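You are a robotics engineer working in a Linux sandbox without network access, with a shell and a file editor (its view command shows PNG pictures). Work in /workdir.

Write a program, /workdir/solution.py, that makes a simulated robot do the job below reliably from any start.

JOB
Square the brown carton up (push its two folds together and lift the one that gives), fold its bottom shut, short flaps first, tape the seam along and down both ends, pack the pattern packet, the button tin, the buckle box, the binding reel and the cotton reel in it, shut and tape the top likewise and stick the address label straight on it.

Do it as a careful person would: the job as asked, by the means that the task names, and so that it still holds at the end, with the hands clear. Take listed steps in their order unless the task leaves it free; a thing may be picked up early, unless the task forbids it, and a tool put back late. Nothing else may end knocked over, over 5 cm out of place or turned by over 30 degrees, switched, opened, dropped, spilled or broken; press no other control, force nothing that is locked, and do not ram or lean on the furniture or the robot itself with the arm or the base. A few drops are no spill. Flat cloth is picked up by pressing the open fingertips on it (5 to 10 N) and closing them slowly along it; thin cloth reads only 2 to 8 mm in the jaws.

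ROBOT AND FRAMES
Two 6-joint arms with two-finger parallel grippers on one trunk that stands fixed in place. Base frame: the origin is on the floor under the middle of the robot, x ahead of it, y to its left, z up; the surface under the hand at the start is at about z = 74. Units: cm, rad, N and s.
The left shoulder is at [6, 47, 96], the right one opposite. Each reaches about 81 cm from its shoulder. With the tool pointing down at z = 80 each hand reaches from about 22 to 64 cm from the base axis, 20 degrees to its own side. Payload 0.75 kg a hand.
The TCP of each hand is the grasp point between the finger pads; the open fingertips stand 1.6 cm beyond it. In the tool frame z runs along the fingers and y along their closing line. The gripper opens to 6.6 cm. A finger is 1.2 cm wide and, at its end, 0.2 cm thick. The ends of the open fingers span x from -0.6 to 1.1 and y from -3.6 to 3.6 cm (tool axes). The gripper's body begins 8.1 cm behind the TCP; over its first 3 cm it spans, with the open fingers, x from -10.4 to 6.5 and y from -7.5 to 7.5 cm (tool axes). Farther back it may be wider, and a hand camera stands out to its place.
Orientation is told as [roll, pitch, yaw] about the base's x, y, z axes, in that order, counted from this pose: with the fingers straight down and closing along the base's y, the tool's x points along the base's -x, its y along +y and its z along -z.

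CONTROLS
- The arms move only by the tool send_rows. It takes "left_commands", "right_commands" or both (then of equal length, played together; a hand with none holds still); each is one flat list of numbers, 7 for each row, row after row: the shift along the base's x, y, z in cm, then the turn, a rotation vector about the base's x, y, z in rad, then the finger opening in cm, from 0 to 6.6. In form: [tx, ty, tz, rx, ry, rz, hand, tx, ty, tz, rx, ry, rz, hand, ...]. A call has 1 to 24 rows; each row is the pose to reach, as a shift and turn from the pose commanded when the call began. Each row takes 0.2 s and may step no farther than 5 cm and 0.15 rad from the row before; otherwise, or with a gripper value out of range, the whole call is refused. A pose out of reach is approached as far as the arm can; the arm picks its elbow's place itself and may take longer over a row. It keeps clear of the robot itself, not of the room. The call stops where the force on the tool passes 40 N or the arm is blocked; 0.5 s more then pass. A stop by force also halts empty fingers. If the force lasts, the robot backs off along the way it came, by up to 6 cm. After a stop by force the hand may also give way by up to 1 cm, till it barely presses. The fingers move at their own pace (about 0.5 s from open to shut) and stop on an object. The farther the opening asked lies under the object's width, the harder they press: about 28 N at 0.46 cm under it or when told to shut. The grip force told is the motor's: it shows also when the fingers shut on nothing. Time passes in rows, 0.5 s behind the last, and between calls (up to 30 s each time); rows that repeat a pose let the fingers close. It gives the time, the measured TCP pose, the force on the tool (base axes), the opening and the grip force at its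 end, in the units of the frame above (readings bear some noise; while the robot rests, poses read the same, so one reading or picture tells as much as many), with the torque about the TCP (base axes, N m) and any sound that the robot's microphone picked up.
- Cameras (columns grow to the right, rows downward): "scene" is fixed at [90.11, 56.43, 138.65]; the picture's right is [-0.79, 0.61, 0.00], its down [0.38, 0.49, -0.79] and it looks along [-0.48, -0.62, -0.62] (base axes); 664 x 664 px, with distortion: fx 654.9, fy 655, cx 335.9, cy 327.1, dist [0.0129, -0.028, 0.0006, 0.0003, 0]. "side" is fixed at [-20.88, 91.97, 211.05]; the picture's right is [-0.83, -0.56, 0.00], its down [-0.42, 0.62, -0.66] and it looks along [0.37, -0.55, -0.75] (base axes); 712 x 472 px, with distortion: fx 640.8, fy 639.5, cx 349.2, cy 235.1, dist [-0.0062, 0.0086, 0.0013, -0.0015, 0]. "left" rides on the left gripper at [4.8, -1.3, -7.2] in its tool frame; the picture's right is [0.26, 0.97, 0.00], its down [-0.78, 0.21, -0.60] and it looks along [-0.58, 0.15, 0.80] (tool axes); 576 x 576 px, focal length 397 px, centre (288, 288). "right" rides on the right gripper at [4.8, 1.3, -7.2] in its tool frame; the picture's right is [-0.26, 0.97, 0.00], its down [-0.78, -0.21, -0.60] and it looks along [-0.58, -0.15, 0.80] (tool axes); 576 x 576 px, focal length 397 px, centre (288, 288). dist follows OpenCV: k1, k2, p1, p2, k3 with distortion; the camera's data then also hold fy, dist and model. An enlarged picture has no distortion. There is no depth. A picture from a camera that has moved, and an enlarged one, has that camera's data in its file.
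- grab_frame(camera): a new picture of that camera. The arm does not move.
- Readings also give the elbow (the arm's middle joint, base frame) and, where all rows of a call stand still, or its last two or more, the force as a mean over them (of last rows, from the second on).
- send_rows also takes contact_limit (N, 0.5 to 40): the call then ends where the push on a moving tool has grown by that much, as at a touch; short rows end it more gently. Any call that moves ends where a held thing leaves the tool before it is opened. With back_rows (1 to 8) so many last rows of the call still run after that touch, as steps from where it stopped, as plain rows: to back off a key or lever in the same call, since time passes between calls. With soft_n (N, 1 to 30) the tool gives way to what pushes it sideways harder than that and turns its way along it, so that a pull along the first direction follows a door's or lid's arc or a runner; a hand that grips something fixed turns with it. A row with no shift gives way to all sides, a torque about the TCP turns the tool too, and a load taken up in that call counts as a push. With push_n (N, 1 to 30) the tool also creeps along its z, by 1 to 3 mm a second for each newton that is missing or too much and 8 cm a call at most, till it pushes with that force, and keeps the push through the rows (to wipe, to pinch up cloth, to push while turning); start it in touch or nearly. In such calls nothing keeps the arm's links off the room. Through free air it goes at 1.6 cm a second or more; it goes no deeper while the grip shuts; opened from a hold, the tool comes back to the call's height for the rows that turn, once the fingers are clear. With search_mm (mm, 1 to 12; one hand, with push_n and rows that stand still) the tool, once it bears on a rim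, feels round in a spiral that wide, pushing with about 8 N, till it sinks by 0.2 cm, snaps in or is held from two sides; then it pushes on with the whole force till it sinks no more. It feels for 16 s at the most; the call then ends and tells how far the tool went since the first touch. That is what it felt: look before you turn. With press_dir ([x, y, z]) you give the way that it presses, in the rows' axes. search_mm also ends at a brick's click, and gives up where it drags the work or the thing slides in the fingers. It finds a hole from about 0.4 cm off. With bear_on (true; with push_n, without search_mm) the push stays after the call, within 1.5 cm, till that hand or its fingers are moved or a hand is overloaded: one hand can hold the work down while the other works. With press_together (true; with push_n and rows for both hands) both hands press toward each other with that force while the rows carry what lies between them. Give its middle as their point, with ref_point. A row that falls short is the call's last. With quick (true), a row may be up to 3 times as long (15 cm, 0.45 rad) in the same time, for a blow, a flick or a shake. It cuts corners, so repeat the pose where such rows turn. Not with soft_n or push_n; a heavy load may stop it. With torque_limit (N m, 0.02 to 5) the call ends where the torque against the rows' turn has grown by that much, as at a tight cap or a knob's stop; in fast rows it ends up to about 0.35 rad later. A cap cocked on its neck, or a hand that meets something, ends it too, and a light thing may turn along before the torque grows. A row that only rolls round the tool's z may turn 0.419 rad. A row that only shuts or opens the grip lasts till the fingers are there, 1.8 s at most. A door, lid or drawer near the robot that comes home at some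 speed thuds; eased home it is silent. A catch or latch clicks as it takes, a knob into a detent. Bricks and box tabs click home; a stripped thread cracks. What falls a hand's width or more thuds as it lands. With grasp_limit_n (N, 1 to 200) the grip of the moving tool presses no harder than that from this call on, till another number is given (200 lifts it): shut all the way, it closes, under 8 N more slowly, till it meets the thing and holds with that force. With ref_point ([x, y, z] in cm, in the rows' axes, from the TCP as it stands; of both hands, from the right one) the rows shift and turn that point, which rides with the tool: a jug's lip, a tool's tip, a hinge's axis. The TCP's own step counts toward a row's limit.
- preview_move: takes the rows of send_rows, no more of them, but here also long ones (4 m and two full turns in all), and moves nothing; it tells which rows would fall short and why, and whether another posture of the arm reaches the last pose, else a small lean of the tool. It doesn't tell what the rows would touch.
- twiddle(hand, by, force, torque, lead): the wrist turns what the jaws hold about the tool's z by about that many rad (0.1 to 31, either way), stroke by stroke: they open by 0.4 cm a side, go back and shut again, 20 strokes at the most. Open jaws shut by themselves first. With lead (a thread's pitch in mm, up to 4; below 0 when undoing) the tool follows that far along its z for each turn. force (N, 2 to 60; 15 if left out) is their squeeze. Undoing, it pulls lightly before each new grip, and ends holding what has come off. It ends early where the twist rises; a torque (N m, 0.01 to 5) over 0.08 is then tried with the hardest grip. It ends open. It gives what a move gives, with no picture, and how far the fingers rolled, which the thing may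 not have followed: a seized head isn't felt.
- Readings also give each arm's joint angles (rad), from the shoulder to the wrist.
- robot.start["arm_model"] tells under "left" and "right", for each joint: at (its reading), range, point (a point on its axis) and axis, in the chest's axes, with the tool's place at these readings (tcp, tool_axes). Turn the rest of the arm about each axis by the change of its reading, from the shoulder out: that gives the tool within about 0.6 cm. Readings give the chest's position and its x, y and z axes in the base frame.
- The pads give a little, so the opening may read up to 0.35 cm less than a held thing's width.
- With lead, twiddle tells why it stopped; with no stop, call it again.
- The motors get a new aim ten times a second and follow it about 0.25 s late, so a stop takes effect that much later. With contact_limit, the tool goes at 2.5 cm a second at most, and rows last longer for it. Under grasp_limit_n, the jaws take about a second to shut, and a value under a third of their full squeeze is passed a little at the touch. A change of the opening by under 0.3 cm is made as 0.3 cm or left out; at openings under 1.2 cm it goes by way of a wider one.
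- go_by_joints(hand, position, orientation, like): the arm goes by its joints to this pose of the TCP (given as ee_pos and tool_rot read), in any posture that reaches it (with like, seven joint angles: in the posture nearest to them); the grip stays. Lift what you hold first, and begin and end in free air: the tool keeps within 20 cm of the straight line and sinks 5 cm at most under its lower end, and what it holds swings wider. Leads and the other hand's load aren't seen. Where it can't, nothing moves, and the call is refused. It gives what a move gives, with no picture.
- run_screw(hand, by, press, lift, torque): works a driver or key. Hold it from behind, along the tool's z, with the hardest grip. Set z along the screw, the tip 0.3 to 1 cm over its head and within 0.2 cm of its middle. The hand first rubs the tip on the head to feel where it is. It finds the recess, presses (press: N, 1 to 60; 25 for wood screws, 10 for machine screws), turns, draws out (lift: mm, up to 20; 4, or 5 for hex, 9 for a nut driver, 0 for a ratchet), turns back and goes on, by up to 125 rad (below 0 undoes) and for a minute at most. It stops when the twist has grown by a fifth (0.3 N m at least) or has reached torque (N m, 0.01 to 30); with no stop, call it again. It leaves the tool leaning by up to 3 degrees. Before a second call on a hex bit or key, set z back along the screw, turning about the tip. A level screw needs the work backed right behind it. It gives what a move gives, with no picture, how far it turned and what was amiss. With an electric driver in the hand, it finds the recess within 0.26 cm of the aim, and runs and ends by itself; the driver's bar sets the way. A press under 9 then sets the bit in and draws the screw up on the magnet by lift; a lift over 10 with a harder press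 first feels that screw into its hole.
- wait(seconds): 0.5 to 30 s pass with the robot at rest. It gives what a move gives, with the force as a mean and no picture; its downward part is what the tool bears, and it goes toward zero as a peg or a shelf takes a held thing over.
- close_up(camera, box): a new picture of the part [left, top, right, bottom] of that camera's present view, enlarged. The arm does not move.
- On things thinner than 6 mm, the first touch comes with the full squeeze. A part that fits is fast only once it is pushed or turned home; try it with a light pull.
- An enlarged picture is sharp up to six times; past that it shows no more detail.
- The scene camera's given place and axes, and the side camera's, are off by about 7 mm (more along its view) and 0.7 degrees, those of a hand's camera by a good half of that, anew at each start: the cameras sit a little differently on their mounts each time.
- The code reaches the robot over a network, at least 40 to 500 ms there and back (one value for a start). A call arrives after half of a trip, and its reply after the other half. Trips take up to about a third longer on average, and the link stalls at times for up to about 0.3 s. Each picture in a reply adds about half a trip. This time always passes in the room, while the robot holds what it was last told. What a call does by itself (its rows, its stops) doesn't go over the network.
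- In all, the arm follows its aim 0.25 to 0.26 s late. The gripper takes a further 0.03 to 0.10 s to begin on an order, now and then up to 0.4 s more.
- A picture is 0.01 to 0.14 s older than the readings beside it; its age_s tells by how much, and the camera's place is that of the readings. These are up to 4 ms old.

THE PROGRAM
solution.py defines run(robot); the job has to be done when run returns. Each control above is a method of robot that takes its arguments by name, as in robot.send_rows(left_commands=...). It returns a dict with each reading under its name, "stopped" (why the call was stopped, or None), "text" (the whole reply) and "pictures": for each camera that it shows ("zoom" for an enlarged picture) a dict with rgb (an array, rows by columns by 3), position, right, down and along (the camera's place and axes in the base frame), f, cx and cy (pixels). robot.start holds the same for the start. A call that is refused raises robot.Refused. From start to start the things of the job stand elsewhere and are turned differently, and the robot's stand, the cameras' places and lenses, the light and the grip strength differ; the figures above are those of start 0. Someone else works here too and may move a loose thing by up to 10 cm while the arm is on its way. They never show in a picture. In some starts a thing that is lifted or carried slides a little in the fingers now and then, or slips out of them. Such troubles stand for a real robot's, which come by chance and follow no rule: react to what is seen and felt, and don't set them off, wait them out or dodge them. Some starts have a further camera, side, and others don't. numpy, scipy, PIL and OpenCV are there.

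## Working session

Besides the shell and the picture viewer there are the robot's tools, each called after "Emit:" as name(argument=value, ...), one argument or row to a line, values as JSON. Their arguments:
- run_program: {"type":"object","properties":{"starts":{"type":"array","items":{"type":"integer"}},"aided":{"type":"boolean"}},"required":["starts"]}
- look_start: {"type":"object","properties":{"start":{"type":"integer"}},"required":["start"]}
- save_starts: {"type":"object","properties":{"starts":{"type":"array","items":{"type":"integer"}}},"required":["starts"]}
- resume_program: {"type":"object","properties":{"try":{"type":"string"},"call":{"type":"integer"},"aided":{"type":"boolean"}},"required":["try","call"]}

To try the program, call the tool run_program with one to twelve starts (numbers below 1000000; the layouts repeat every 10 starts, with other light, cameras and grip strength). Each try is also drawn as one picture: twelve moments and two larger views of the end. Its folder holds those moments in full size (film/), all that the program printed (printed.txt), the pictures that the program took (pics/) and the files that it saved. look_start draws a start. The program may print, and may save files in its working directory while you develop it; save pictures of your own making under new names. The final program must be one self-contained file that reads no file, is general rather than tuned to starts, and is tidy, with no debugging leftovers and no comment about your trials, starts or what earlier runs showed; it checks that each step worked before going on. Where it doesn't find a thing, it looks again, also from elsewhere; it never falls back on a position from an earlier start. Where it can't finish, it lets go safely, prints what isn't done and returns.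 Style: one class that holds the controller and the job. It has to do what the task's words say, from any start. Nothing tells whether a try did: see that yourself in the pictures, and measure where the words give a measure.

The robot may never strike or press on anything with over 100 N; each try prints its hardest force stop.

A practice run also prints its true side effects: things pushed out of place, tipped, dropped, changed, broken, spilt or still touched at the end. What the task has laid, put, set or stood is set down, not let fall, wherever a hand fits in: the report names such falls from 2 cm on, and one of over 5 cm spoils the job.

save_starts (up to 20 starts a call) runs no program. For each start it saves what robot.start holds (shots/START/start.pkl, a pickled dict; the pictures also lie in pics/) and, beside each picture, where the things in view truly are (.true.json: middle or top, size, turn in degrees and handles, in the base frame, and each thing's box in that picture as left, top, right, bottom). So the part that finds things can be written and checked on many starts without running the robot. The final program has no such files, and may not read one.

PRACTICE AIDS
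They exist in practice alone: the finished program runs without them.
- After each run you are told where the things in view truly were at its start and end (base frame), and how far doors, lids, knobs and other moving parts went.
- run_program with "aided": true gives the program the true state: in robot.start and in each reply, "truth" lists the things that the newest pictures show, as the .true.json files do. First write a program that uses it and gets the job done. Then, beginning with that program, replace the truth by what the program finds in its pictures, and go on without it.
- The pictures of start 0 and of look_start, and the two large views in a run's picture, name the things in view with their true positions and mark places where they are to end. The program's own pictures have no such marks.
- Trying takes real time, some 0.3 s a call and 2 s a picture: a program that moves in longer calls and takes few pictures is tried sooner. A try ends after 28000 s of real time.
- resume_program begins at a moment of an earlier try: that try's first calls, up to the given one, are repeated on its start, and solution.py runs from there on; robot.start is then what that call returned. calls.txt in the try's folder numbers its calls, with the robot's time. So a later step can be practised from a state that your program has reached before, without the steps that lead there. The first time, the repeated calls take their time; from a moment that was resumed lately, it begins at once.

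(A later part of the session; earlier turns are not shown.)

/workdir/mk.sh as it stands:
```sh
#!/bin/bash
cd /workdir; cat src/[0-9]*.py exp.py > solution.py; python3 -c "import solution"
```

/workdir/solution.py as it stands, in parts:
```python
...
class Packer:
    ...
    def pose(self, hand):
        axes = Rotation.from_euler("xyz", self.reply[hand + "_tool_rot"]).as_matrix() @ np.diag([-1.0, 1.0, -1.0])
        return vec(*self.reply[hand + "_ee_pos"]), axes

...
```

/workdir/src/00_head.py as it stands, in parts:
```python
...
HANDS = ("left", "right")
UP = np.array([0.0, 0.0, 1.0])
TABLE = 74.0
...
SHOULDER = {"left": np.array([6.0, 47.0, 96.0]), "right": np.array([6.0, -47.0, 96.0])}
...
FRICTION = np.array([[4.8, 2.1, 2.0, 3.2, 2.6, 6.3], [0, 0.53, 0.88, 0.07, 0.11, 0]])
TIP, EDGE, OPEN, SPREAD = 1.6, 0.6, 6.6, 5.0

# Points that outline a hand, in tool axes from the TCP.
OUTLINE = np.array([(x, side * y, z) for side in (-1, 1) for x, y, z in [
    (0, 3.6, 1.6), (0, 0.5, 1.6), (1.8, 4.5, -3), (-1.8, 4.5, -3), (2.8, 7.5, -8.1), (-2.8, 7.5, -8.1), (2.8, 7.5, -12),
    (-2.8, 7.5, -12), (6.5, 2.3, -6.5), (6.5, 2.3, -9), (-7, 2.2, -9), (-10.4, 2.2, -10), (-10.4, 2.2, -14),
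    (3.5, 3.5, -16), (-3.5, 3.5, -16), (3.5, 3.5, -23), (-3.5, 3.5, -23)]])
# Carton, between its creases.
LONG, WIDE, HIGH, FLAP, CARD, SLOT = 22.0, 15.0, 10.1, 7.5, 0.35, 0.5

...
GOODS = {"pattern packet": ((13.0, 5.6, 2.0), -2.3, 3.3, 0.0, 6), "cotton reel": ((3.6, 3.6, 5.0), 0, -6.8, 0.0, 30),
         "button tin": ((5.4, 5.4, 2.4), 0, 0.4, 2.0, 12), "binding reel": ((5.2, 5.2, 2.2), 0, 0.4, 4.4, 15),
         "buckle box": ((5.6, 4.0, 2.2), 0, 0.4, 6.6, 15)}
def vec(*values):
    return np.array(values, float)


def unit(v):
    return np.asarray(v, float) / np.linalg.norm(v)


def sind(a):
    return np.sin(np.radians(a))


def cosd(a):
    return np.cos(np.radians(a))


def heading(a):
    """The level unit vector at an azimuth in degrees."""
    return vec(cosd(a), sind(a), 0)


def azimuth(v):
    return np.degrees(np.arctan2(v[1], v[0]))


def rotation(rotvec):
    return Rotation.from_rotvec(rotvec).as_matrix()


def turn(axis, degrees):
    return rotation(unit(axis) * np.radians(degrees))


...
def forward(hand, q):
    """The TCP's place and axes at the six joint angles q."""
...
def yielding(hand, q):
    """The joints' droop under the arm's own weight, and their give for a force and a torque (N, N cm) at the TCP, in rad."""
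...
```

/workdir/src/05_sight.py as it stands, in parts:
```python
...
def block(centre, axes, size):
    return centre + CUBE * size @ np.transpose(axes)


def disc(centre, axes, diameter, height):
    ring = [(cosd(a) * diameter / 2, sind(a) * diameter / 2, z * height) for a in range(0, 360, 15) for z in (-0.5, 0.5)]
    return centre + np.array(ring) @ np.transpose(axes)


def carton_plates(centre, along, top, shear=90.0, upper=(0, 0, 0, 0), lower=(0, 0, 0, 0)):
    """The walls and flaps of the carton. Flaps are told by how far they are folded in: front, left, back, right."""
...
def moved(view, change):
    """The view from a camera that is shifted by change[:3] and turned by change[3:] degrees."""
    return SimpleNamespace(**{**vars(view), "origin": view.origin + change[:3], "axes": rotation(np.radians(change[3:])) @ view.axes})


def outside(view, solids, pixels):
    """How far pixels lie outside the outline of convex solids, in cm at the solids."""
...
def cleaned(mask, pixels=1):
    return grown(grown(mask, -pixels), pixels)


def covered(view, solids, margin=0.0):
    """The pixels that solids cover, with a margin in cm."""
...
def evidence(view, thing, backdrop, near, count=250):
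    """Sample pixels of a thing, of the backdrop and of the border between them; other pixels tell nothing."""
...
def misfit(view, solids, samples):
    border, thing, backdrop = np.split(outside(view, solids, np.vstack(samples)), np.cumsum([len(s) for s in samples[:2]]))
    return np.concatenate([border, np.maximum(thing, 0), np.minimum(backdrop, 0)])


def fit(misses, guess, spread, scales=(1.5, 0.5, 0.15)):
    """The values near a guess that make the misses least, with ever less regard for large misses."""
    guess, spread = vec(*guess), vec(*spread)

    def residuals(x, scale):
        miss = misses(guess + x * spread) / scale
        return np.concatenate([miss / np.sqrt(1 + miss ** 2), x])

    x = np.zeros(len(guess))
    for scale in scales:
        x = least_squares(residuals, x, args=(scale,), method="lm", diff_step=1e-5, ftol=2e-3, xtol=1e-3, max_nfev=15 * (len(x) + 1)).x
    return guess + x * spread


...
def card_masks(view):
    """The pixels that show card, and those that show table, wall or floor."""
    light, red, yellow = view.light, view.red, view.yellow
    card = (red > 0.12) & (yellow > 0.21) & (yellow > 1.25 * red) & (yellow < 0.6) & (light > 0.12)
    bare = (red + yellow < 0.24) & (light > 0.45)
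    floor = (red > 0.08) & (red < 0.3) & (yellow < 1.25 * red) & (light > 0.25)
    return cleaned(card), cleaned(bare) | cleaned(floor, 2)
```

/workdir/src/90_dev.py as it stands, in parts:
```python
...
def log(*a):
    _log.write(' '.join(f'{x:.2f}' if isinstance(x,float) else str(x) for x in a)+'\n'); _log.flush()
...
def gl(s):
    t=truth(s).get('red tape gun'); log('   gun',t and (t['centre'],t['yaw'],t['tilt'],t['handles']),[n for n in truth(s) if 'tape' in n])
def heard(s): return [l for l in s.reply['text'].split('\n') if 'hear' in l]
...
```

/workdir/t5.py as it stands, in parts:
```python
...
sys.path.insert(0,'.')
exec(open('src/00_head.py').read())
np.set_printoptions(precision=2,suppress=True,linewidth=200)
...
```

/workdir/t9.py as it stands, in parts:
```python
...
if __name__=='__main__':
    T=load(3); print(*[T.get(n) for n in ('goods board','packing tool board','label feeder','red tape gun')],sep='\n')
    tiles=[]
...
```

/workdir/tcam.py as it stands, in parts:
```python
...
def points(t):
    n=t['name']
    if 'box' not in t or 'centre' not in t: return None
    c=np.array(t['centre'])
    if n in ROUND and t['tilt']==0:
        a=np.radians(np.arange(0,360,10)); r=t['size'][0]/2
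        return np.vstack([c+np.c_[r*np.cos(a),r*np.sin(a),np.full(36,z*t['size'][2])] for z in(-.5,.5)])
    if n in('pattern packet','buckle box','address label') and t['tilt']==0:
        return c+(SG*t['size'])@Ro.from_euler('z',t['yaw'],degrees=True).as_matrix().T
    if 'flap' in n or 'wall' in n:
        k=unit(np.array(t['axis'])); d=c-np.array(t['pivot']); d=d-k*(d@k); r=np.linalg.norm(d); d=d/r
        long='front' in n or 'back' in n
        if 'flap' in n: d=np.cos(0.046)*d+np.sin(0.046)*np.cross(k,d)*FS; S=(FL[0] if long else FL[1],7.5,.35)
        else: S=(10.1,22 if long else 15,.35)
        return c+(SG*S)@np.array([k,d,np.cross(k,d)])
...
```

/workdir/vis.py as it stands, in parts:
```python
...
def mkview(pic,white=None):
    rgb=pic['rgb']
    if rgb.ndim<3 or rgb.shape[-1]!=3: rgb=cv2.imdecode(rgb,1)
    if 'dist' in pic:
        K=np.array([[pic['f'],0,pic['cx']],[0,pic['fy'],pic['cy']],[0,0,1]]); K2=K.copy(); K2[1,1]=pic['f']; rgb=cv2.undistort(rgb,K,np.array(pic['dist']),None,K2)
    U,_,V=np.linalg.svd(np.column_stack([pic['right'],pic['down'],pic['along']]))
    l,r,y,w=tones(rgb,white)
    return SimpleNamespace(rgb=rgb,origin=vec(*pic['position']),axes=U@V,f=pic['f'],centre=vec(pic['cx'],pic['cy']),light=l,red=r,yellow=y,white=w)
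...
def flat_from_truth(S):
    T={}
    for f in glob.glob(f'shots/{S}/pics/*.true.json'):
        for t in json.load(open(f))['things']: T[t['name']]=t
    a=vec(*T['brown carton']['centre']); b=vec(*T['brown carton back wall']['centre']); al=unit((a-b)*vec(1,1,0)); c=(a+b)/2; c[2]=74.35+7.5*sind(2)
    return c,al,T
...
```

View /workdir/v/m.png

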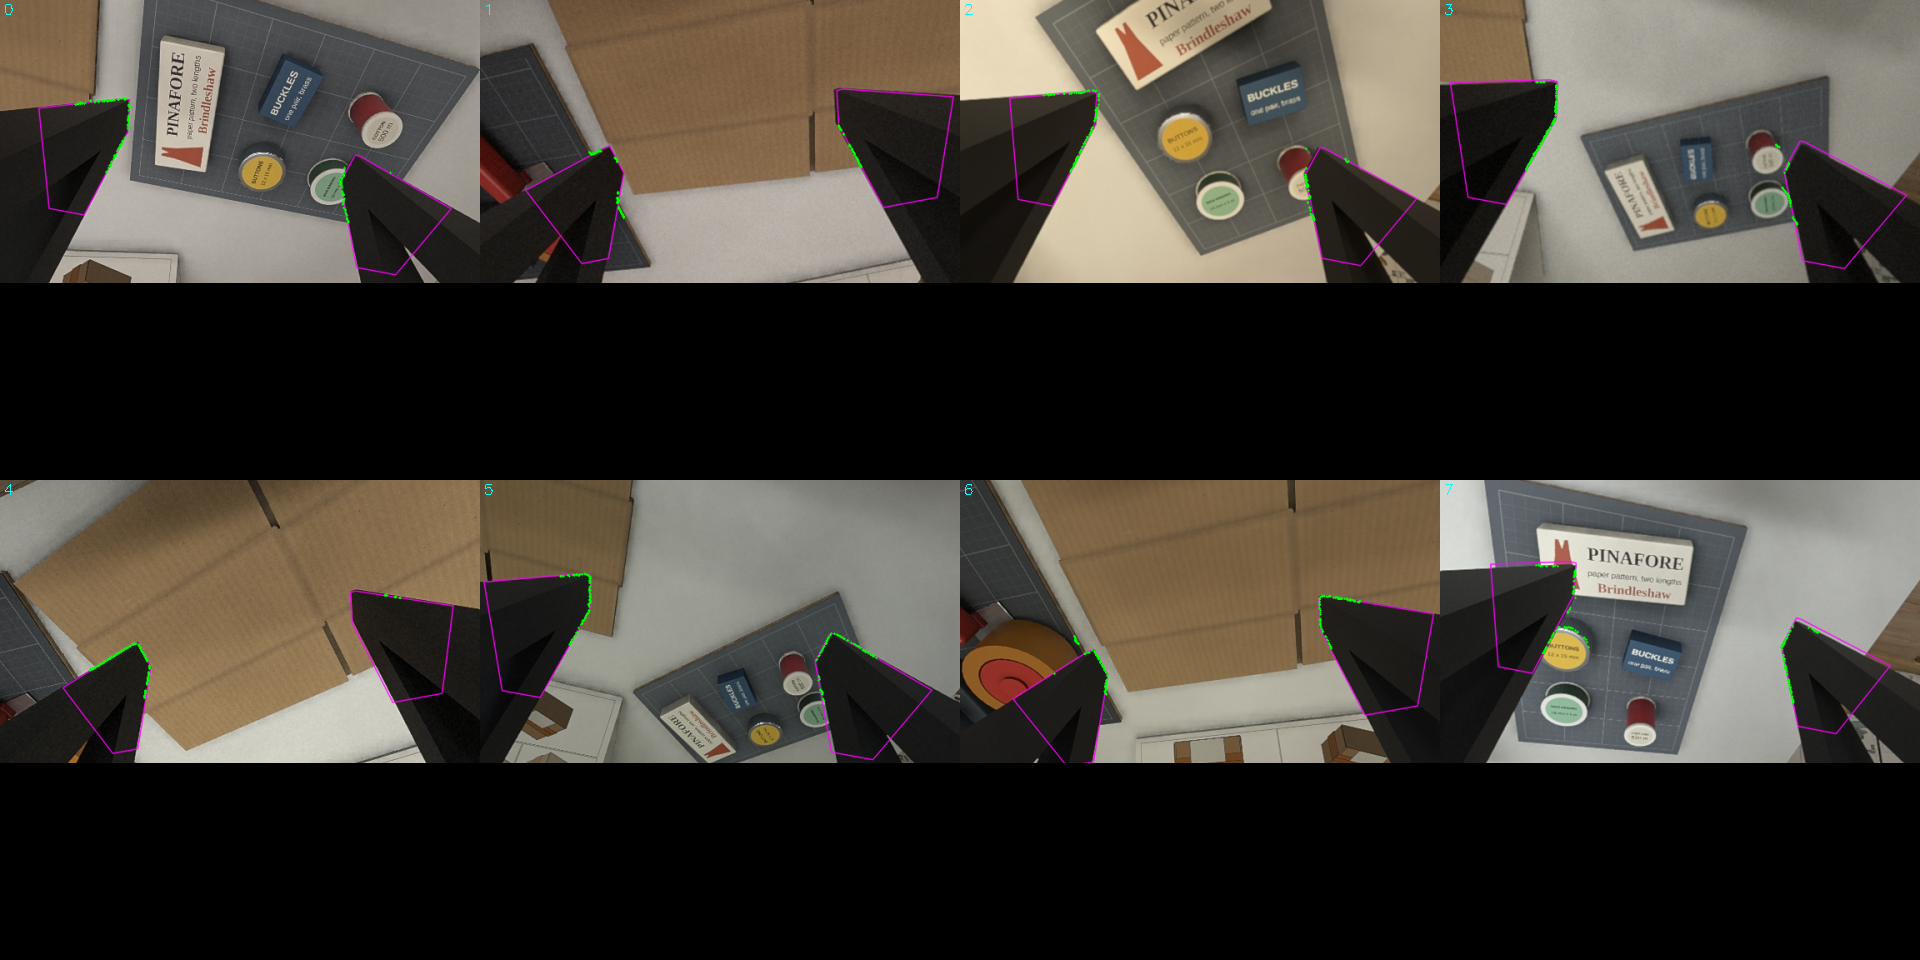

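```bash
cd /workdir && cat >> src/05_sight.py <<'E'


def lying(x, y, yaw, shear=2.0):
    """The carton on its front wall, whose middle is at x, y; `yaw` points along that wall to the left."""
    along = heading(yaw)
    centre = vec(x, y, TABLE + CARD) + (UP * sind(shear) - along * cosd(shear)) * WIDE / 2
    return carton_plates(centre, along, np.cross(along, UP), shear)


def fingers(gap):
    """The ends of the two fingers, in tool axes."""
    return [np.array([(x + back * slope, side * (gap / 2 + y + back * flare), TIP - back)
                      for back in (0, 2.5) for x, slope in FINGER_X for y, flare in FINGER_Y]) for side in (-1, 1)]


def carried(view, p, R):
    """A view given in tool axes, with the tool at a pose."""
    return SimpleNamespace(**{**vars(view), "origin": p + R @ view.origin, "axes": R @ view.axes})


def arm_errors(series, carton):
    """Joint offsets and camera mounts of both arms, and the flat carton's place, from each hand's views of it."""
    def placed(hand, view, errors):
        return carried(moved(view, errors[6:]), *forward(hand, view.joints + np.radians(errors[:6])))

    def misses(x):
        plates, parts = lying(*x[:3]), []
        for hand, errors in zip(HANDS, x[3:].reshape(2, -1)):
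            parts += [misfit(placed(hand, view, errors), plates, view.samples) for view in series[hand]]
            parts.append(3 * misfit(moved(series[hand][0], errors[6:]), fingers(OPEN), tips[hand]))
        return np.concatenate(parts)

    tips = {}
    for hand, views in series.items():
        light = np.max([view.light for view in views], axis=0)
        near = covered(views[0], [block(finger[:4].mean(axis=0), np.eye(3), 2.6) for finger in fingers(OPEN)])
        border, _, backdrop = evidence(views[0], cleaned(light < 0.38), cleaned(light > 0.48), near, 150)
        tips[hand] = (border, border[:0], backdrop)
    x = vec(*carton, *np.zeros(24))
    for margin, scales in ((5, (3, 1.2, 0.5)), (1, (0.25, 0.1))):
        for hand, errors in zip(HANDS, x[3:].reshape(2, -1)):
            for view in series[hand]:
                view.samples = evidence(view, *card_masks(view), covered(placed(hand, view, errors), lying(*x[:3]), margin), 150)
        x = fit(misses, vec(*carton, *np.zeros(24)), [3, 3, 3] + ARM_SPREAD * 2, scales, x)
    return x[:3], dict(zip(HANDS, x[3:].reshape(2, -1))), np.mean(np.abs(misses(x)) > 0.3)
E
python3 - <<'E'
s=open('src/05_sight.py').read()
s=s.replace('''def fit(misses, guess, spread, scales=(1.5, 0.5, 0.15)):''','''def fit(misses, guess, spread, scales=(1.5, 0.5, 0.15), start=None):''')
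s=s.replace("    x = np.zeros(len(guess))\n","    x = np.zeros(len(guess)) if start is None else (start - guess) / spread\n")
s=s.replace("return np.concatenate([miss / np.sqrt(1 + miss ** 2), x])","return np.concatenate([miss / np.sqrt(1 + miss ** 2) / 2, x])")
s=s.replace("""        x = least_squares(residuals, x, args=(scale,), method="lm", diff_step=1e-5, ftol=2e-3, xtol=1e-3, max_nfev=15 * (len(x) + 1)).x""",
"""        x = least_squares(residuals, x, slopes, args=(scale,), method="lm", ftol=1e-3, xtol=1e-3, max_nfev=25).x""")
s=s.replace("""    x = np.zeros(len(guess)) if""","""    def slopes(x, scale):
        return (np.array([residuals(x + 1e-4 * e, scale) for e in np.eye(len(x))]) - residuals(x, scale)).T / 1e-4

    x = np.zeros(len(guess)) if""")
open('src/05_sight.py','w').write(s)
s=open('src/00_head.py').read()
s=s.replace("TIP, EDGE, OPEN, SPREAD = 1.6, 0.6, 6.6, 5.0\n","""TIP, EDGE, OPEN, SPREAD = 1.6, 0.6, 6.6, 5.0
# A finger's faces near its end: where they lie in the tool's x and, from the opening, in its y, and how they slope.
FINGER_X, FINGER_Y = [(-0.13, -0.40), (0.85, 0.22)], [(-0.05, 0.09), (0.12, 0.38)]
# How far the six joints (degrees), a hand camera's place (cm) and its axes (degrees) may be from what is read.
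ARM_SPREAD = [1.3, 0.7, 0.7, 3, 1.5, 3, 0.35, 0.35, 0.35, 0.4, 0.4, 0.4]
""")
open('src/00_head.py','w').write(s)
E
./mk.sh; cat > t25.py <<'E'
from vis import *
import solution,time,sys
np.set_printoptions(precision=2,suppress=True,linewidth=220)
def load(S):
    D=pickle.load(open(f'runs/059_start{S}/cal.pkl','rb')); ser={h:[] for h in HANDS}
    for d in D:
        h=d['cam']
        if h in HANDS:
            v=mkview(d['pic']); r=d['read']; R=Rotation.from_euler('xyz',r[h+'_tool_rot']).as_matrix()@np.diag([-1.,1,-1]); p=vec(*r[h+'_ee_pos'])
            v.origin=R.T@(v.origin-p); v.axes=R.T@v.axes; v.joints=d['q'][h]; ser[h].append(v)
    c,al,T=flat_from_truth(S); w=c+al*7.5*cosd(2)
    return ser,vec(w[0],w[1],azimuth(al)),D
if __name__=='__main__':
  for S in (15,13,9,0):
    ser,true,D=load(S); t0=time.time()
    c,E,bad=arm_errors({h:ser[h][:13] for h in HANDS},true+vec(1.5,-1,1)); print(S,'all',c-true,f'bad {bad:.3f} {time.time()-t0:.0f}s'); [print('   ',h,E[h]) for h in HANDS]
    for sub in (slice(0,13,3),slice(1,13,2)):
        t0=time.time(); c2,E2,bad=arm_errors({h:ser[h][sub] for h in HANDS},true+vec(-1.5,1,-1)); o=''
        for h in HANDS:
            e=np.array([forward(h,v.joints+np.radians(E[h][:6]))[0]-forward(h,v.joints+np.radians(E2[h][:6]))[0] for v in ser[h]]); o+=f' {h[0]} dq {np.abs(E[h]-E2[h])[:6].max():.2f} tcp {np.linalg.norm(e,axis=1).max():.2f}'
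        print('  sub',c2-true,f'bad {bad:.3f} {time.time()-t0:.0f}s',o)
E
python3 t25.py
```

```text
15 all [ 0.3  -0.01 -0.39] bad 0.017 9s
    left [ 1.25 -0.31  0.15 -3.24 -0.8   2.55 -0.43 -0.07  0.04 -0.25  0.3  -0.28]
    right [-1.11 -0.39  0.01  2.16  0.87  0.94  0.65 -0.02 -0.92 -0.31  0.53  0.29]
  sub [0.58 0.14 0.3 ] bad 0.012 5s  l dq 0.44 tcp 0.37 r dq 0.89 tcp 0.33
  sub [ 0.42 -0.05 -0.05] bad 0.011 5s  l dq 0.39 tcp 0.20 r dq 0.37 tcp 0.18
13 all [ 0.52 -0.37 -0.47] bad 0.011 8s
    left [-0.13 -0.14 -0.1   1.2  -1.59  1.55 -0.05 -0.08  0.17  0.22  0.31  0.23]
    right [ 0.68 -0.05  0.15 -3.67 -0.54 -1.09 -0.3  -0.19  0.39 -0.05 -0.4   0.3 ]
  sub [ 0.56 -0.42 -0.74] bad 0.007 4s  l dq 0.22 tcp 0.11 r dq 0.56 tcp 0.08
  sub [ 0.53 -0.65 -0.78] bad 0.015 4s  l dq 0.28 tcp 0.20 r dq 0.46 tcp 0.32
9 all [-0.02  0.01 -0.15] bad 0.012 8s
    left [-1.16 -0.6   0.54  2.53  0.76  4.17  0.25 -0.36 -0.49 -0.33  0.2  -0.12]
    right [-0.77 -0.35 -0.05  1.8   1.18  3.12  0.39  0.13 -0.24 -0.1  -0.05 -0.14]
  sub [-0.08  0.27  0.07] bad 0.011 4s  l dq 0.17 tcp 0.20 r dq 0.40 tcp 0.25
  sub [-0.03  0.1  -0.12] bad 0.011 4s  l dq 0.12 tcp 0.08 r dq 0.20 tcp 0.13
0 all [ 0.17 -0.48 -0.73] bad 0.016 9s
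    left [ 1.22  0.35 -0.85 -1.75 -1.19 -3.15  0.    0.05  0.37 -0.02  0.08 -0.2 ]
    right [ 0.37 -0.08 -0.02 -3.18  1.02  3.39 -0.27 -0.19  0.25 -0.15  0.17  0.19]
  sub [ 0.09 -0.47 -0.45] bad 0.012 4s  l dq 0.21 tcp 0.14 r dq 0.29 tcp 0.13
  sub [ 0.2  -0.43 -0.6 ] bad 0.010 5s  l dq 0.34 tcp 0.07 r dq 0.19 tcp 0.10
```

```bash
cd /workdir && cat > t26.py <<'E'
from t25 import *
import scipy.sparse as sp
SS=(15,13,9,0); A=[]
for S in SS:
    ser,true,D=load(S); c,E,bad=arm_errors(ser,true)
    for h in HANDS:
        for v in ser[h]:
            v.droop=yielding(h,v.joints)[0]; pv=carried(moved(v,E[h][6:]),*forward(h,v.joints+np.radians(E[h][:6])))
            e=misfit(pv,lying(*c),v.samples)[:len(v.samples[0])]; v.b=v.samples[0][np.abs(e)<0.3]
        light=np.max([v.light for v in ser[h]],0); near=covered(ser[h][0],[block(f[:4].mean(0),np.eye(3),2.6) for f in fingers(OPEN)])
        b=evidence(ser[h][0],cleaned(light<0.38),cleaned(light>0.48),near,150)[0]
        for v in ser[h]: v.rgb=v.light=v.red=v.yellow=None
        A.append((S,h,ser[h],true,E[h],b))
pickle.dump(A,open('v/A.pkl','wb'))
E
python3 t26.py; cat > t27.py <<'E'
from t25 import *
A=pickle.load(open('v/A.pkl','rb'))
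def solve(name,G,extra=0,ep=None):
    names=list(G); gp=np.array([G[n] for n in names]); ng=len(names); na=12+extra
    def arm(i,g,e,c):
        S,h,V,true,_,b=A[i]; g=dict(zip(names,g)); G=lambda n:g.get(n,0)
        solution.LONG=22+G('long'); solution.WIDE=15+G('wide'); solution.FLAP=7.5+G('flap'); solution.HIGH=10.1+G('high'); solution.TABLE=74+G('z'); solution.SLOT=.5+G('slot')
        solution.FINGER_X=[(-.13+G('x0'),-.4+G('a0')),(.85+G('x1'),.22+G('a1'))]; solution.FINGER_Y=[(-.05+G('y0'),.09+G('b0')),(.12+G('y1'),.38+G('b1'))]
        P=lying(*(true+c),2+G('th')); out=[]
        for v in V:
            fl=vec(0,*[G('k%d'%j) for j in range(1,6)]); dq=np.radians(e[:6])+fl*v.droop
            if extra==6: dq=dq+e[12:]*v.droop
            if extra==7: dq=dq+e[12:18]*(v.joints-vec(.7,.2,1.6,0,1.3,.7))
            p,R=forward(h,v.joints+dq)
            if extra==5: B=rotation(np.radians([*e[15:17],0])); p=SHOULDER[h]+B@(p-SHOULDER[h])+e[12:15]; R=B@R
            w=carried(moved(v,e[6:12]),p,R); w.f=v.f*(1+G('f')+(e[12] if extra==1 else 0)); out.append(outside(w,P,v.b)/0.05/3)
        w=moved(V[0],e[6:12]); w.f=w.f*(1+G('f')+(e[12] if extra==1 else 0))
        return np.concatenate(out+[outside(w,fingers(OPEN),b)/0.02/3])
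    sp=np.r_[gp,np.tile(np.r_[ARM_SPREAD,ep or []],8),np.tile([.04,.04,.2],4)]
    x=np.r_[np.zeros(ng),np.concatenate([np.r_[a[4],np.zeros(extra)] for a in A]),np.zeros(12)]/sp
    for it in range(7):
        H=np.eye(len(x)); g=x.copy(); cost=x@x; Es=[]
        for i in range(8):
            idx=np.r_[np.arange(ng),ng+na*i+np.arange(na),ng+8*na+3*(i//2)+np.arange(3)]
            f=lambda y:arm(i,*np.split(y*sp[idx],[ng,ng+na])); y=x[idx]; r=f(y); J=np.array([(f(y+1e-3*k)-r)/1e-3 for k in np.eye(len(idx))]).T
            w=1/(1+(r*3/2)**2); H[np.ix_(idx,idx)]+=J.T@(J*w[:,None]); g[idx]+=J.T@(w*r); cost+=(4/9*np.log(1+(r*1.5)**2)).sum(); Es.append(np.median(np.abs(r))*0.15)
        x-=np.linalg.solve(H,g)
    X=x*sp; print(name,f'cost {cost:.0f}',np.round(Es,3).tolist(),{n:round(float(v),3) for n,v in zip(names,X)},'carton',X[-12:])
    if extra: print(X[ng:ng+8*na].reshape(8,-1)[:,12:].round(3).tolist())
    return X[ng:ng+8*na].reshape(8,-1)
dims=dict(long=.3,wide=.3,flap=.3,high=.2,z=.3,slot=.3,th=1)
fing=dict(x0=.2,x1=.2,y0=.05,y1=.05,a0=.1,a1=.1,b0=.1,b1=.1)
flex={f'k{j}':2 for j in range(1,6)}
solve('none',dict(z=1e-4))
solve('dims',{**dims,**fing})
print(solve('flex',{**dims,**fing,**flex,'f':.02}))
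solve('f',{**dims,**fing,**flex},1,[.01])
solve('base',{**dims,**fing,**flex},5,[.5,.5,.5,.5,.5])
solve('gain',{**dims,**fing,**flex},7,[.01]*7)
E
time python3 t27.py
```

```text
none cost 4587 [0.071, 0.07, 0.056, 0.067, 0.069, 0.058, 0.054, 0.067] {'z': -0.0} carton [ 0.15 -0.07 -0.44  0.25 -0.22 -0.49 -0.04  0.01 -0.15  0.07 -0.33 -0.65]
dims cost 3577 [0.049, 0.055, 0.048, 0.054, 0.056, 0.045, 0.051, 0.061] {'long': -0.07, 'wide': 0.159, 'flap': 0.11, 'high': -0.113, 'z': -0.131, 'slot': 0.24, 'th': 0.094, 'x0': 0.051, 'x1': 0.048, 'y0': 0.046, 'y1': 0.022, 'a0': 0.004, 'a1': -0.028, 'b0': 0.027, 'b1': 0.086} carton [ 0.12 -0.   -0.42  0.24 -0.21 -0.52 -0.07  0.05 -0.23  0.02 -0.28 -0.74]
flex cost 3455 [0.05, 0.053, 0.047, 0.052, 0.054, 0.045, 0.05, 0.062] {'long': -0.034, 'wide': 0.163, 'flap': 0.113, 'high': -0.099, 'z': -0.034, 'slot': 0.24, 'th': 0.127, 'x0': 0.014, 'x1': 0.002, 'y0': 0.028, 'y1': 0.009, 'a0': 0.001, 'a1': -0.028, 'b0': 0.026, 'b1': 0.078, 'k1': 0.136, 'k2': -0.247, 'k3': -0.067, 'k4': -0.114, 'k5': 0.042, 'f': -0.008} carton [ 0.07 -0.   -0.41  0.2  -0.21 -0.51 -0.1   0.06 -0.22 -0.01 -0.27 -0.73]
[[ 1.56 -0.17  0.16 -3.28 -0.81  2.21 -0.41 -0.1   0.06 -0.16  0.15 -0.84]
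 [-0.95 -0.29  0.08  2.16  0.91  1.14  0.67 -0.04 -0.97 -0.36  0.43  0.19]
 [ 0.1  -0.26  0.22  1.19 -1.65  1.86 -0.03 -0.08  0.08  0.31  0.24  0.35]
 [ 0.99 -0.12  0.43 -3.67 -0.59 -0.74 -0.3  -0.21  0.39 -0.21 -0.47  0.26]
 [-1.04 -0.58  0.57  2.54  0.76  4.04  0.22 -0.4  -0.41 -0.42  0.18 -0.24]
 [-0.72 -0.17  0.03  1.84  1.17  3.18  0.39  0.14 -0.25 -0.08 -0.09 -0.18]
 [ 1.31  0.25 -0.6  -1.74 -1.2  -3.02  0.01  0.04  0.32  0.02  0.02 -0.18]
 [ 0.63  0.11 -0.05 -3.15  1.03  3.42 -0.3  -0.17  0.32 -0.17  0.13  0.29]]
f cost 3440 [0.05, 0.053, 0.047, 0.051, 0.053, 0.045, 0.05, 0.061] {'long': -0.046, 'wide': 0.17, 'flap': 0.112, 'high': -0.1, 'z': -0.035, 'slot': 0.239, 'th': 0.122, 'x0': 0.016, 'x1': 0.003, 'y0': 0.028, 'y1': 0.01, 'a0': 0.001, 'a1': -0.029, 'b0': 0.026, 'b1': 0.081, 'k1': 0.131, 'k2': -0.233, 'k3': -0.073, 'k4': -0.127, 'k5': 0.063} carton [ 0.06 -0.04 -0.44  0.19 -0.2  -0.52 -0.09  0.06 -0.23 -0.   -0.27 -0.73]
[[-0.006], [-0.013], [-0.01], [-0.008], [-0.005], [-0.006], [-0.005], [-0.005]]
base cost 3036 [0.048, 0.051, 0.043, 0.044, 0.051, 0.045, 0.045, 0.054] {'long': 0.003, 'wide': 0.003, 'flap': 0.095, 'high': -0.112, 'z': 0.044, 'slot': 0.241, 'th': 0.193, 'x0': 0.033, 'x1': 0.029, 'y0': 0.062, 'y1': 0.036, 'a0': 0.003, 'a1': -0.033, 'b0': 0.025, 'b1': 0.103, 'k1': 0.157, 'k2': -0.215, 'k3': -0.019, 'k4': -0.071, 'k5': -0.012} carton [-0.    0.   -0.06  0.01 -0.   -0.09 -0.    0.   -0.06  0.   -0.   -0.13]
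[[-0.295, -0.081, -0.002, -0.119, -0.073], [0.334, -0.157, -0.055, 0.223, -0.046], [-0.761, -0.141, 0.12, 0.23, 0.008], [-0.129, 0.247, 0.005, -0.042, -0.895], [0.079, -0.127, -0.074, -0.226, -0.419], [0.41, -0.043, 0.104, 0.22, 0.245], [-0.795, -0.241, 0.027, 0.034, -0.083], [0.278, 0.399, -0.117, -0.211, -0.512]]
gain cost 3226 [0.048, 0.05, 0.046, 0.051, 0.049, 0.045, 0.044, 0.058] {'long': 0.006, 'wide': 0.085, 'flap': 0.109, 'high': -0.107, 'z': -0.027, 'slot': 0.239, 'th': 0.043, 'x0': 0.039, 'x1': 0.036, 'y0': 0.058, 'y1': 0.036, 'a0': 0.004, 'a1': -0.033, 'b0': 0.026, 'b1': 0.1, 'k1': 0.232, 'k2': -0.265, 'k3': -0.059, 'k4': -0.097, 'k5': -0.052} carton [ 0.01 -0.02 -0.4   0.15 -0.05 -0.4  -0.06  0.03 -0.2   0.11 -0.11 -0.63]
[[0.002, 0.002, 0.002, -0.0, 0.002, -0.0, 0.0], [0.004, 0.005, 0.003, -0.001, -0.0, 0.0, 0.0], [0.004, 0.004, 0.002, -0.002, 0.004, 0.001, 0.0], [-0.005, -0.006, -0.005, 0.001, -0.004, -0.0, 0.0], [-0.004, -0.004, -0.003, 0.001, -0.002, -0.002, 0.0], [-0.001, -0.004, 0.0, -0.001, 0.001, 0.001, 0.0], [0.003, 0.002, 0.002, 0.0, 0.002, -0.001, 0.0], [-0.006, -0.008, -0.001, 0.004, -0.001, -0.0, 0.0]]
real	1m19.478s
user	1m47.213s
sys	0m0.181s
```

```bash
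cd /workdir && sed -i 's/22.0, 15.0, 10.1, 7.5, 0.35, 0.5$/22.0, 15.0, 10.1, 7.5, 0.35, 0.7/; s/^FINGER_X, FINGER_Y = .*/FINGER_X, FINGER_Y = [(-0.1, -0.4), (0.88, 0.19)], [(0, 0.12), (0.15, 0.47)]/' src/00_head.py && ./mk.sh && cat > t28.py <<'E'
from vis import *
D=pickle.load(open('runs/059_start15/cal.pkl','rb')); T={}
for d in D:
    for t in d['truth'] or []: T[t['name']]=t
for n in T:
    if 'brown' not in n: print({k:v for k,v in T[n].items() if k!='box'})
rel=lambda a,b:(turn(UP,-T[b]['yaw'])@(vec(*T[a]['centre'])-T[b]['centre']),T[a]['yaw']-T[b]['yaw'])
gb=rel('goods board','binding reel'); tb=rel('packing tool board','address label'); gun=rel('red tape gun','address label')
im=np.full((2*480,5*380,3),255,np.uint8)
for S in range(10):
    c,al,U=flat_from_truth(S); o=vec(S%5*380+200,S//5*480+330); px=lambda P:(o+np.c_[-P[:,1],-P[:,0]]*2.7).astype(np.int32)
    def poly(P,col): cv2.polylines(im,[cv2.convexHull(px(P))],True,col,1)
    def at(r,b): return vec(*U[b]['centre'])+turn(UP,U[b]['yaw'])@r[0],turn(UP,U[b]['yaw']+r[1])
    G=block(*at(gb,'binding reel'),T['goods board']['size']); B=block(*at(tb,'address label'),T['packing tool board']['size'])
    poly(G,(0,0,0)); poly(B,(0,0,0)); poly(np.vstack(carton_plates(c,al,np.cross(al,UP),2)),(0,100,200))
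    g,R=at(gun,'address label'); poly(disc(g+R@vec(3.75,1,0),R,10.7,5),(0,0,255)); poly(block(g+R@vec(-8.8,-1.75,0),R,(13,3,3)),(0,0,255))
    for n in list(GOODS)+['address label']: poly(block(vec(*U[n]['centre']),turn(UP,U[n]['yaw']),U[n]['size']),(0,150,0))
    poly(np.array([(28.5,-70,0),(28.5,70,0)]),(200,200,200)); cv2.putText(im,str(S),(int(o[0])-150,int(o[1])-200),0,0.7,(0,0,0))
    def free(P,d,H,span):
        hull=cv2.convexHull(H[:,:2].astype(np.float32))
        for k in np.arange(0,30,.2):
            if any(cv2.pointPolygonTest(hull,tuple(map(float,(P+d*k+np.cross(d,UP)*w)[:2])),False)>0 for w in np.linspace(-span,span,9)): return round(k,1)
    print(S,'centre',c[:2],f'yaw {azimuth(al):.0f}','left',free(c+al*18.5,al,G,3.5),free(c+al*18.5,al,G,12.5),'right',free(c-al*18.5,-al,B,3.5),free(c-al*18.5,-al,B,12.5),'roll',free(c-al*18.5,-al,disc(g+R@vec(3.75,1,0),R,10.7,5),2.5))
cv2.imwrite('v/m.png',im[80:850])
E
python3 t28.py
```

```text
{'name': 'pattern packet', 'centre': [43.7, 44.4, 75.9], 'size': [13.0, 5.6, 2.0], 'yaw': 98.0, 'tilt': 0, 'foot_top_z': [74.9, 76.9]}
{'name': 'button tin', 'centre': [53.2, 40.4, 76.1], 'size': [5.4, 5.4, 2.4], 'yaw': 94.0, 'tilt': 0, 'foot_top_z': [74.9, 77.3]}
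{'name': 'buckle box', 'centre': [52.6, 49.4, 76.0], 'size': [5.6, 4.0, 2.2], 'yaw': 86.0, 'tilt': 0, 'foot_top_z': [74.9, 77.1]}
{'name': 'binding reel', 'centre': [61.7, 41.0, 76.0], 'size': [5.2, 5.2, 2.2], 'yaw': 94.0, 'tilt': 0, 'foot_top_z': [74.9, 77.1]}
{'name': 'cotton reel', 'centre': [61.2, 50.0, 77.4], 'size': [3.6, 3.6, 5.0], 'yaw': 94.0, 'tilt': 0, 'foot_top_z': [74.9, 79.9]}
{'name': 'address label', 'centre': [51.3, -39.7, 82.4], 'size': [7.6, 11.4, 0.0], 'yaw': -91.0, 'tilt': 0, 'foot_top_z': [82.3, 82.5]}
{'name': 'label feeder', 'centre': [53.9, -39.8, 78.6], 'size': [10.0, 11.8, 7.5], 'yaw': -91.0, 'tilt': 0, 'foot_top_z': [74.9, 82.4]}
{'name': 'goods board', 'centre': [54.5, 45.0, 74.4], 'size': [22.0, 32.0, 0.9], 'yaw': 94.0, 'tilt': 0, 'foot_top_z': [74.0, 74.9]}
{'name': 'packing tool board', 'centre': [48.8, -32.9, 74.4], 'size': [27.0, 33.0, 0.9], 'yaw': -91.0, 'tilt': 0, 'foot_top_z': [74.0, 74.9]}
{'name': 'red tape gun', 'centre': [48.6, -26.7, 77.8], 'size': [30.7, 12.5, 5.8], 'yaw': 9.0, 'tilt': 0, 'foot_top_z': [74.9, 80.7], 'handles': [[39.6, -29.9, 77.8]]}
{'name': 'carton leaflet', 'centre': [67.9, 9.2, 87.3], 'size': [42.0, 19.3, 26.5], 'yaw': -85.0, 'tilt': 0, 'foot_top_z': [74.0, 100.5]}
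0 centre [ 39.9 -10.2] yaw 83 left 4.2 4.0 right 3.4 3.0 roll NoneTraceback (most recent call last):
  File "/workdir/t28.py", line 11, in <module>
    c,al,U=flat_from_truth(S); o=vec(S%5*380+200,S//5*480+330); px=lambda P:(o+np.c_[-P[:,1],-P[:,0]]*2.7).astype(np.int32)
           ~~~~~~~~~~~~~~~^^^
  File "/workdir/vis.py", line 29, in flat_from_truth
    a=vec(*T['brown carton']['centre']); b=vec(*T['brown carton back wall']['centre']); al=unit((a-b)*vec(1,1,0)); c=(a+b)/2; c[2]=74.35+7.5*sind(2)
           ~^^^^^^^^^^^^^^^^
KeyError: 'brown carton'
```

View /workdir/v/m.png

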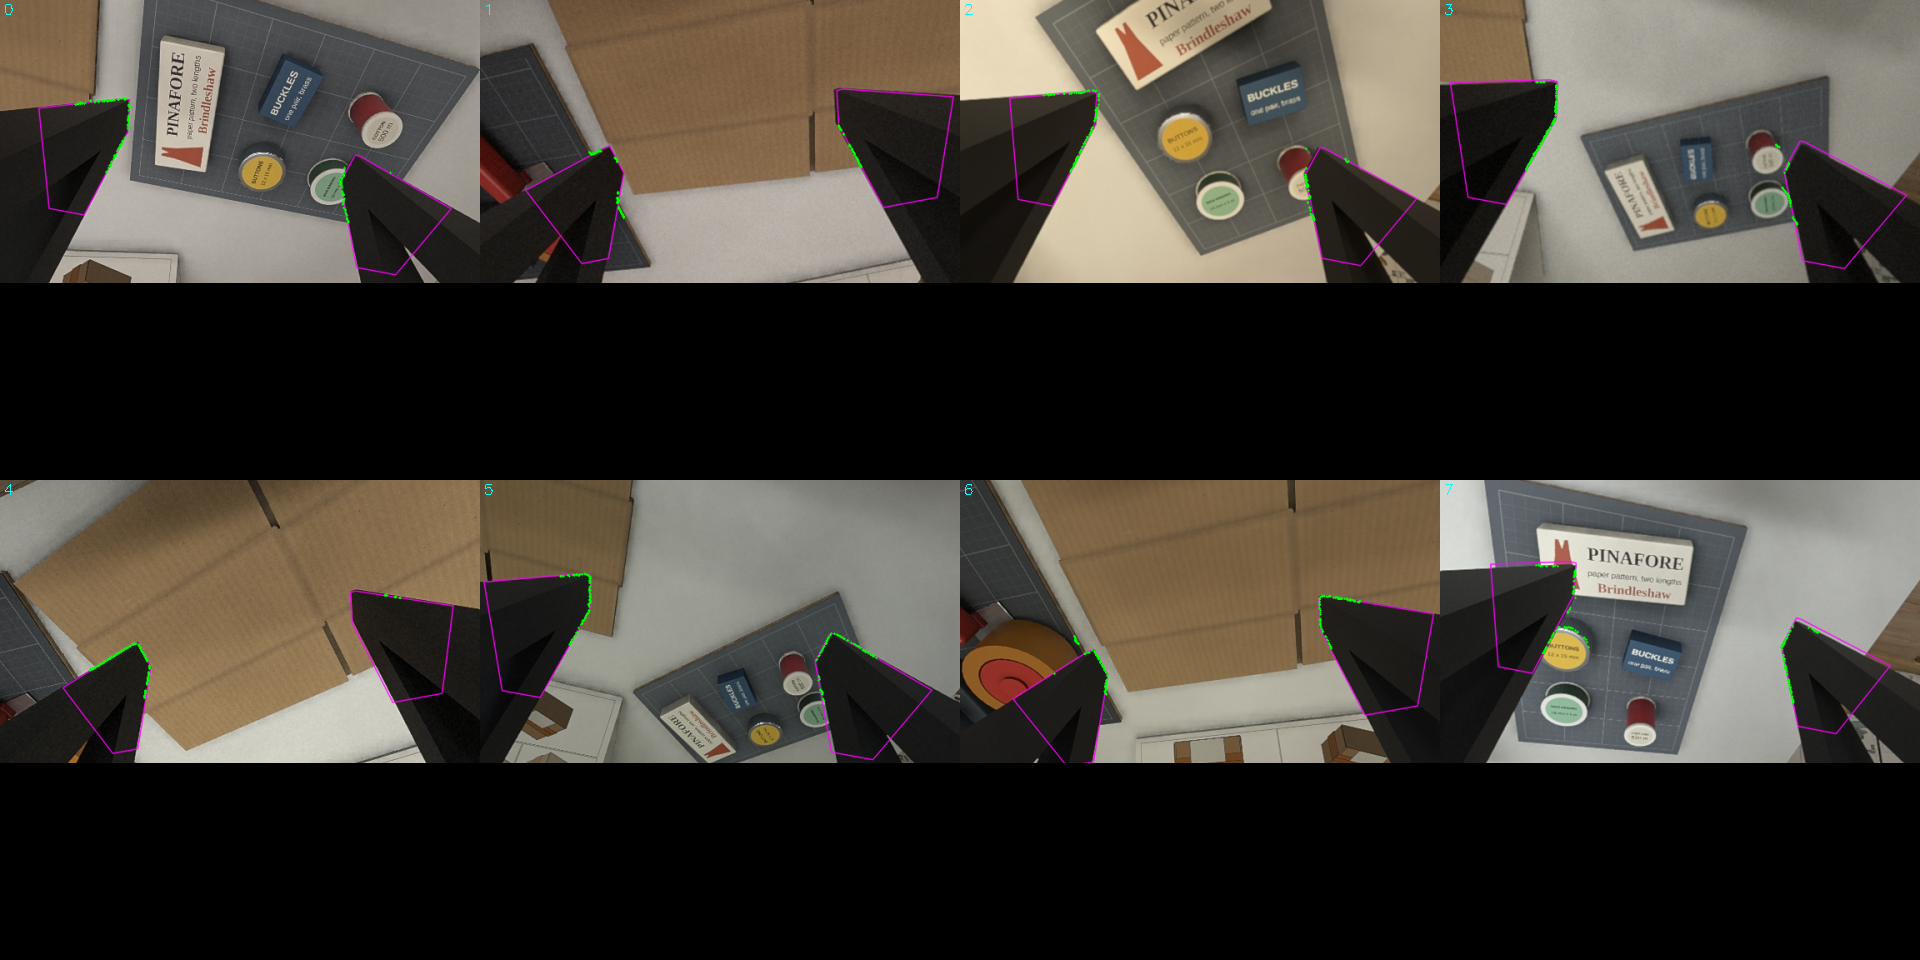

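```bash
cd /workdir && python3 - <<'E'
s=open('vis.py').read()
s=s.replace("    a=vec(*T['brown carton']['centre']); b=vec(*T['brown carton back wall']['centre']); al=unit((a-b)*vec(1,1,0)); c=(a+b)/2;","""    b=vec(*T['brown carton back wall']['centre'])
    if 'brown carton' in T: a=vec(*T['brown carton']['centre'])
    else: a=b-15*np.cross(UP,T['brown carton back wall']['axis'])
    al=unit((a-b)*vec(1,1,0)); c=(a+b)/2;""")
open('vis.py','w').write(s)
s=open('t28.py').read()
s=s.replace("    if 'brown' not in n: print({k:v for k,v in T[n].items() if k!='box'})","    pass")
s=s.replace("    def at(r,b):","""    if 'carton leaflet' in U: t=U['carton leaflet']; poly(block(vec(*t['centre']),turn(UP,t['yaw']),t['size']),(255,0,0))
    def at(r,b):""")
s=s.replace("G=block(*at(gb,'binding reel'),T['goods board']['size']);","G=block(*at(gb,'binding reel'),T['goods board']['size']) if S!=1 or 'binding reel' in U else 0;")
open('t28.py','w').write(s)
E
python3 t28.py; grep -l "carton leaflet" shots/*/pics/*.true.json | head; python3 - <<'E'
import pickle
for S in (15,13,9,0):
    D=pickle.load(open(f'/workdir/runs/059_start{S}/cal.pkl','rb')); T={t['name']:t for d in D for t in d['truth'] or []}; print(S,T.get('carton leaflet'))
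E
```

```text
0 centre [ 39.9 -10.2] yaw 83 left 4.2 4.0 right 3.4 3.0 roll None
1 centre [43.4 -7.4] yaw 80 left 7.8 8.4 right 4.2 2.8 roll None
2 centre [35.2  3. ] yaw 101 left None 21.6 right 3.4 0.8 roll 6.0
3 centre [43. -4.] yaw 90 left 20.4 12.0 right 3.2 3.2 roll 4.2
4 centre [45.6 -3.5] yaw 112 left 19.6 11.8 right 5.2 1.0 roll 6.4
5 centre [37.2  8. ] yaw 90 left 6.6 6.6 right 8.8 8.8 roll None
6 centre [45.7  2.9] yaw 93 left 2.4 2.2 right 6.2 6.0 roll 9.0
7 centre [37.9 -7.3] yaw 81 left 13.4 13.0 right 1.8 0.4 roll None
8 centre [39.5  4.2] yaw 97 left 9.0 4.6 right 5.0 4.0 roll 6.4
9 centre [ 37.6 -12.7] yaw 73 left 11.4 11.6 right 3.6 1.0 roll None
15 {'name': 'carton leaflet', 'centre': [67.9, 9.2, 87.3], 'size': [42.0, 19.3, 26.5], 'yaw': -85.0, 'tilt': 0, 'foot_top_z': [74.0, 100.5]}
13 {'name': 'carton leaflet', 'centre': [75.5, -4.0, 87.3], 'size': [42.0, 19.3, 26.5], 'yaw': -90.0, 'tilt': 0, 'foot_top_z': [74.0, 100.5]}
9 {'name': 'carton leaflet', 'centre': [72.3, -11.1, 87.3], 'size': [42.0, 19.3, 26.5], 'yaw': -86.0, 'tilt': 0, 'foot_top_z': [74.0, 100.5]}
0 None
```

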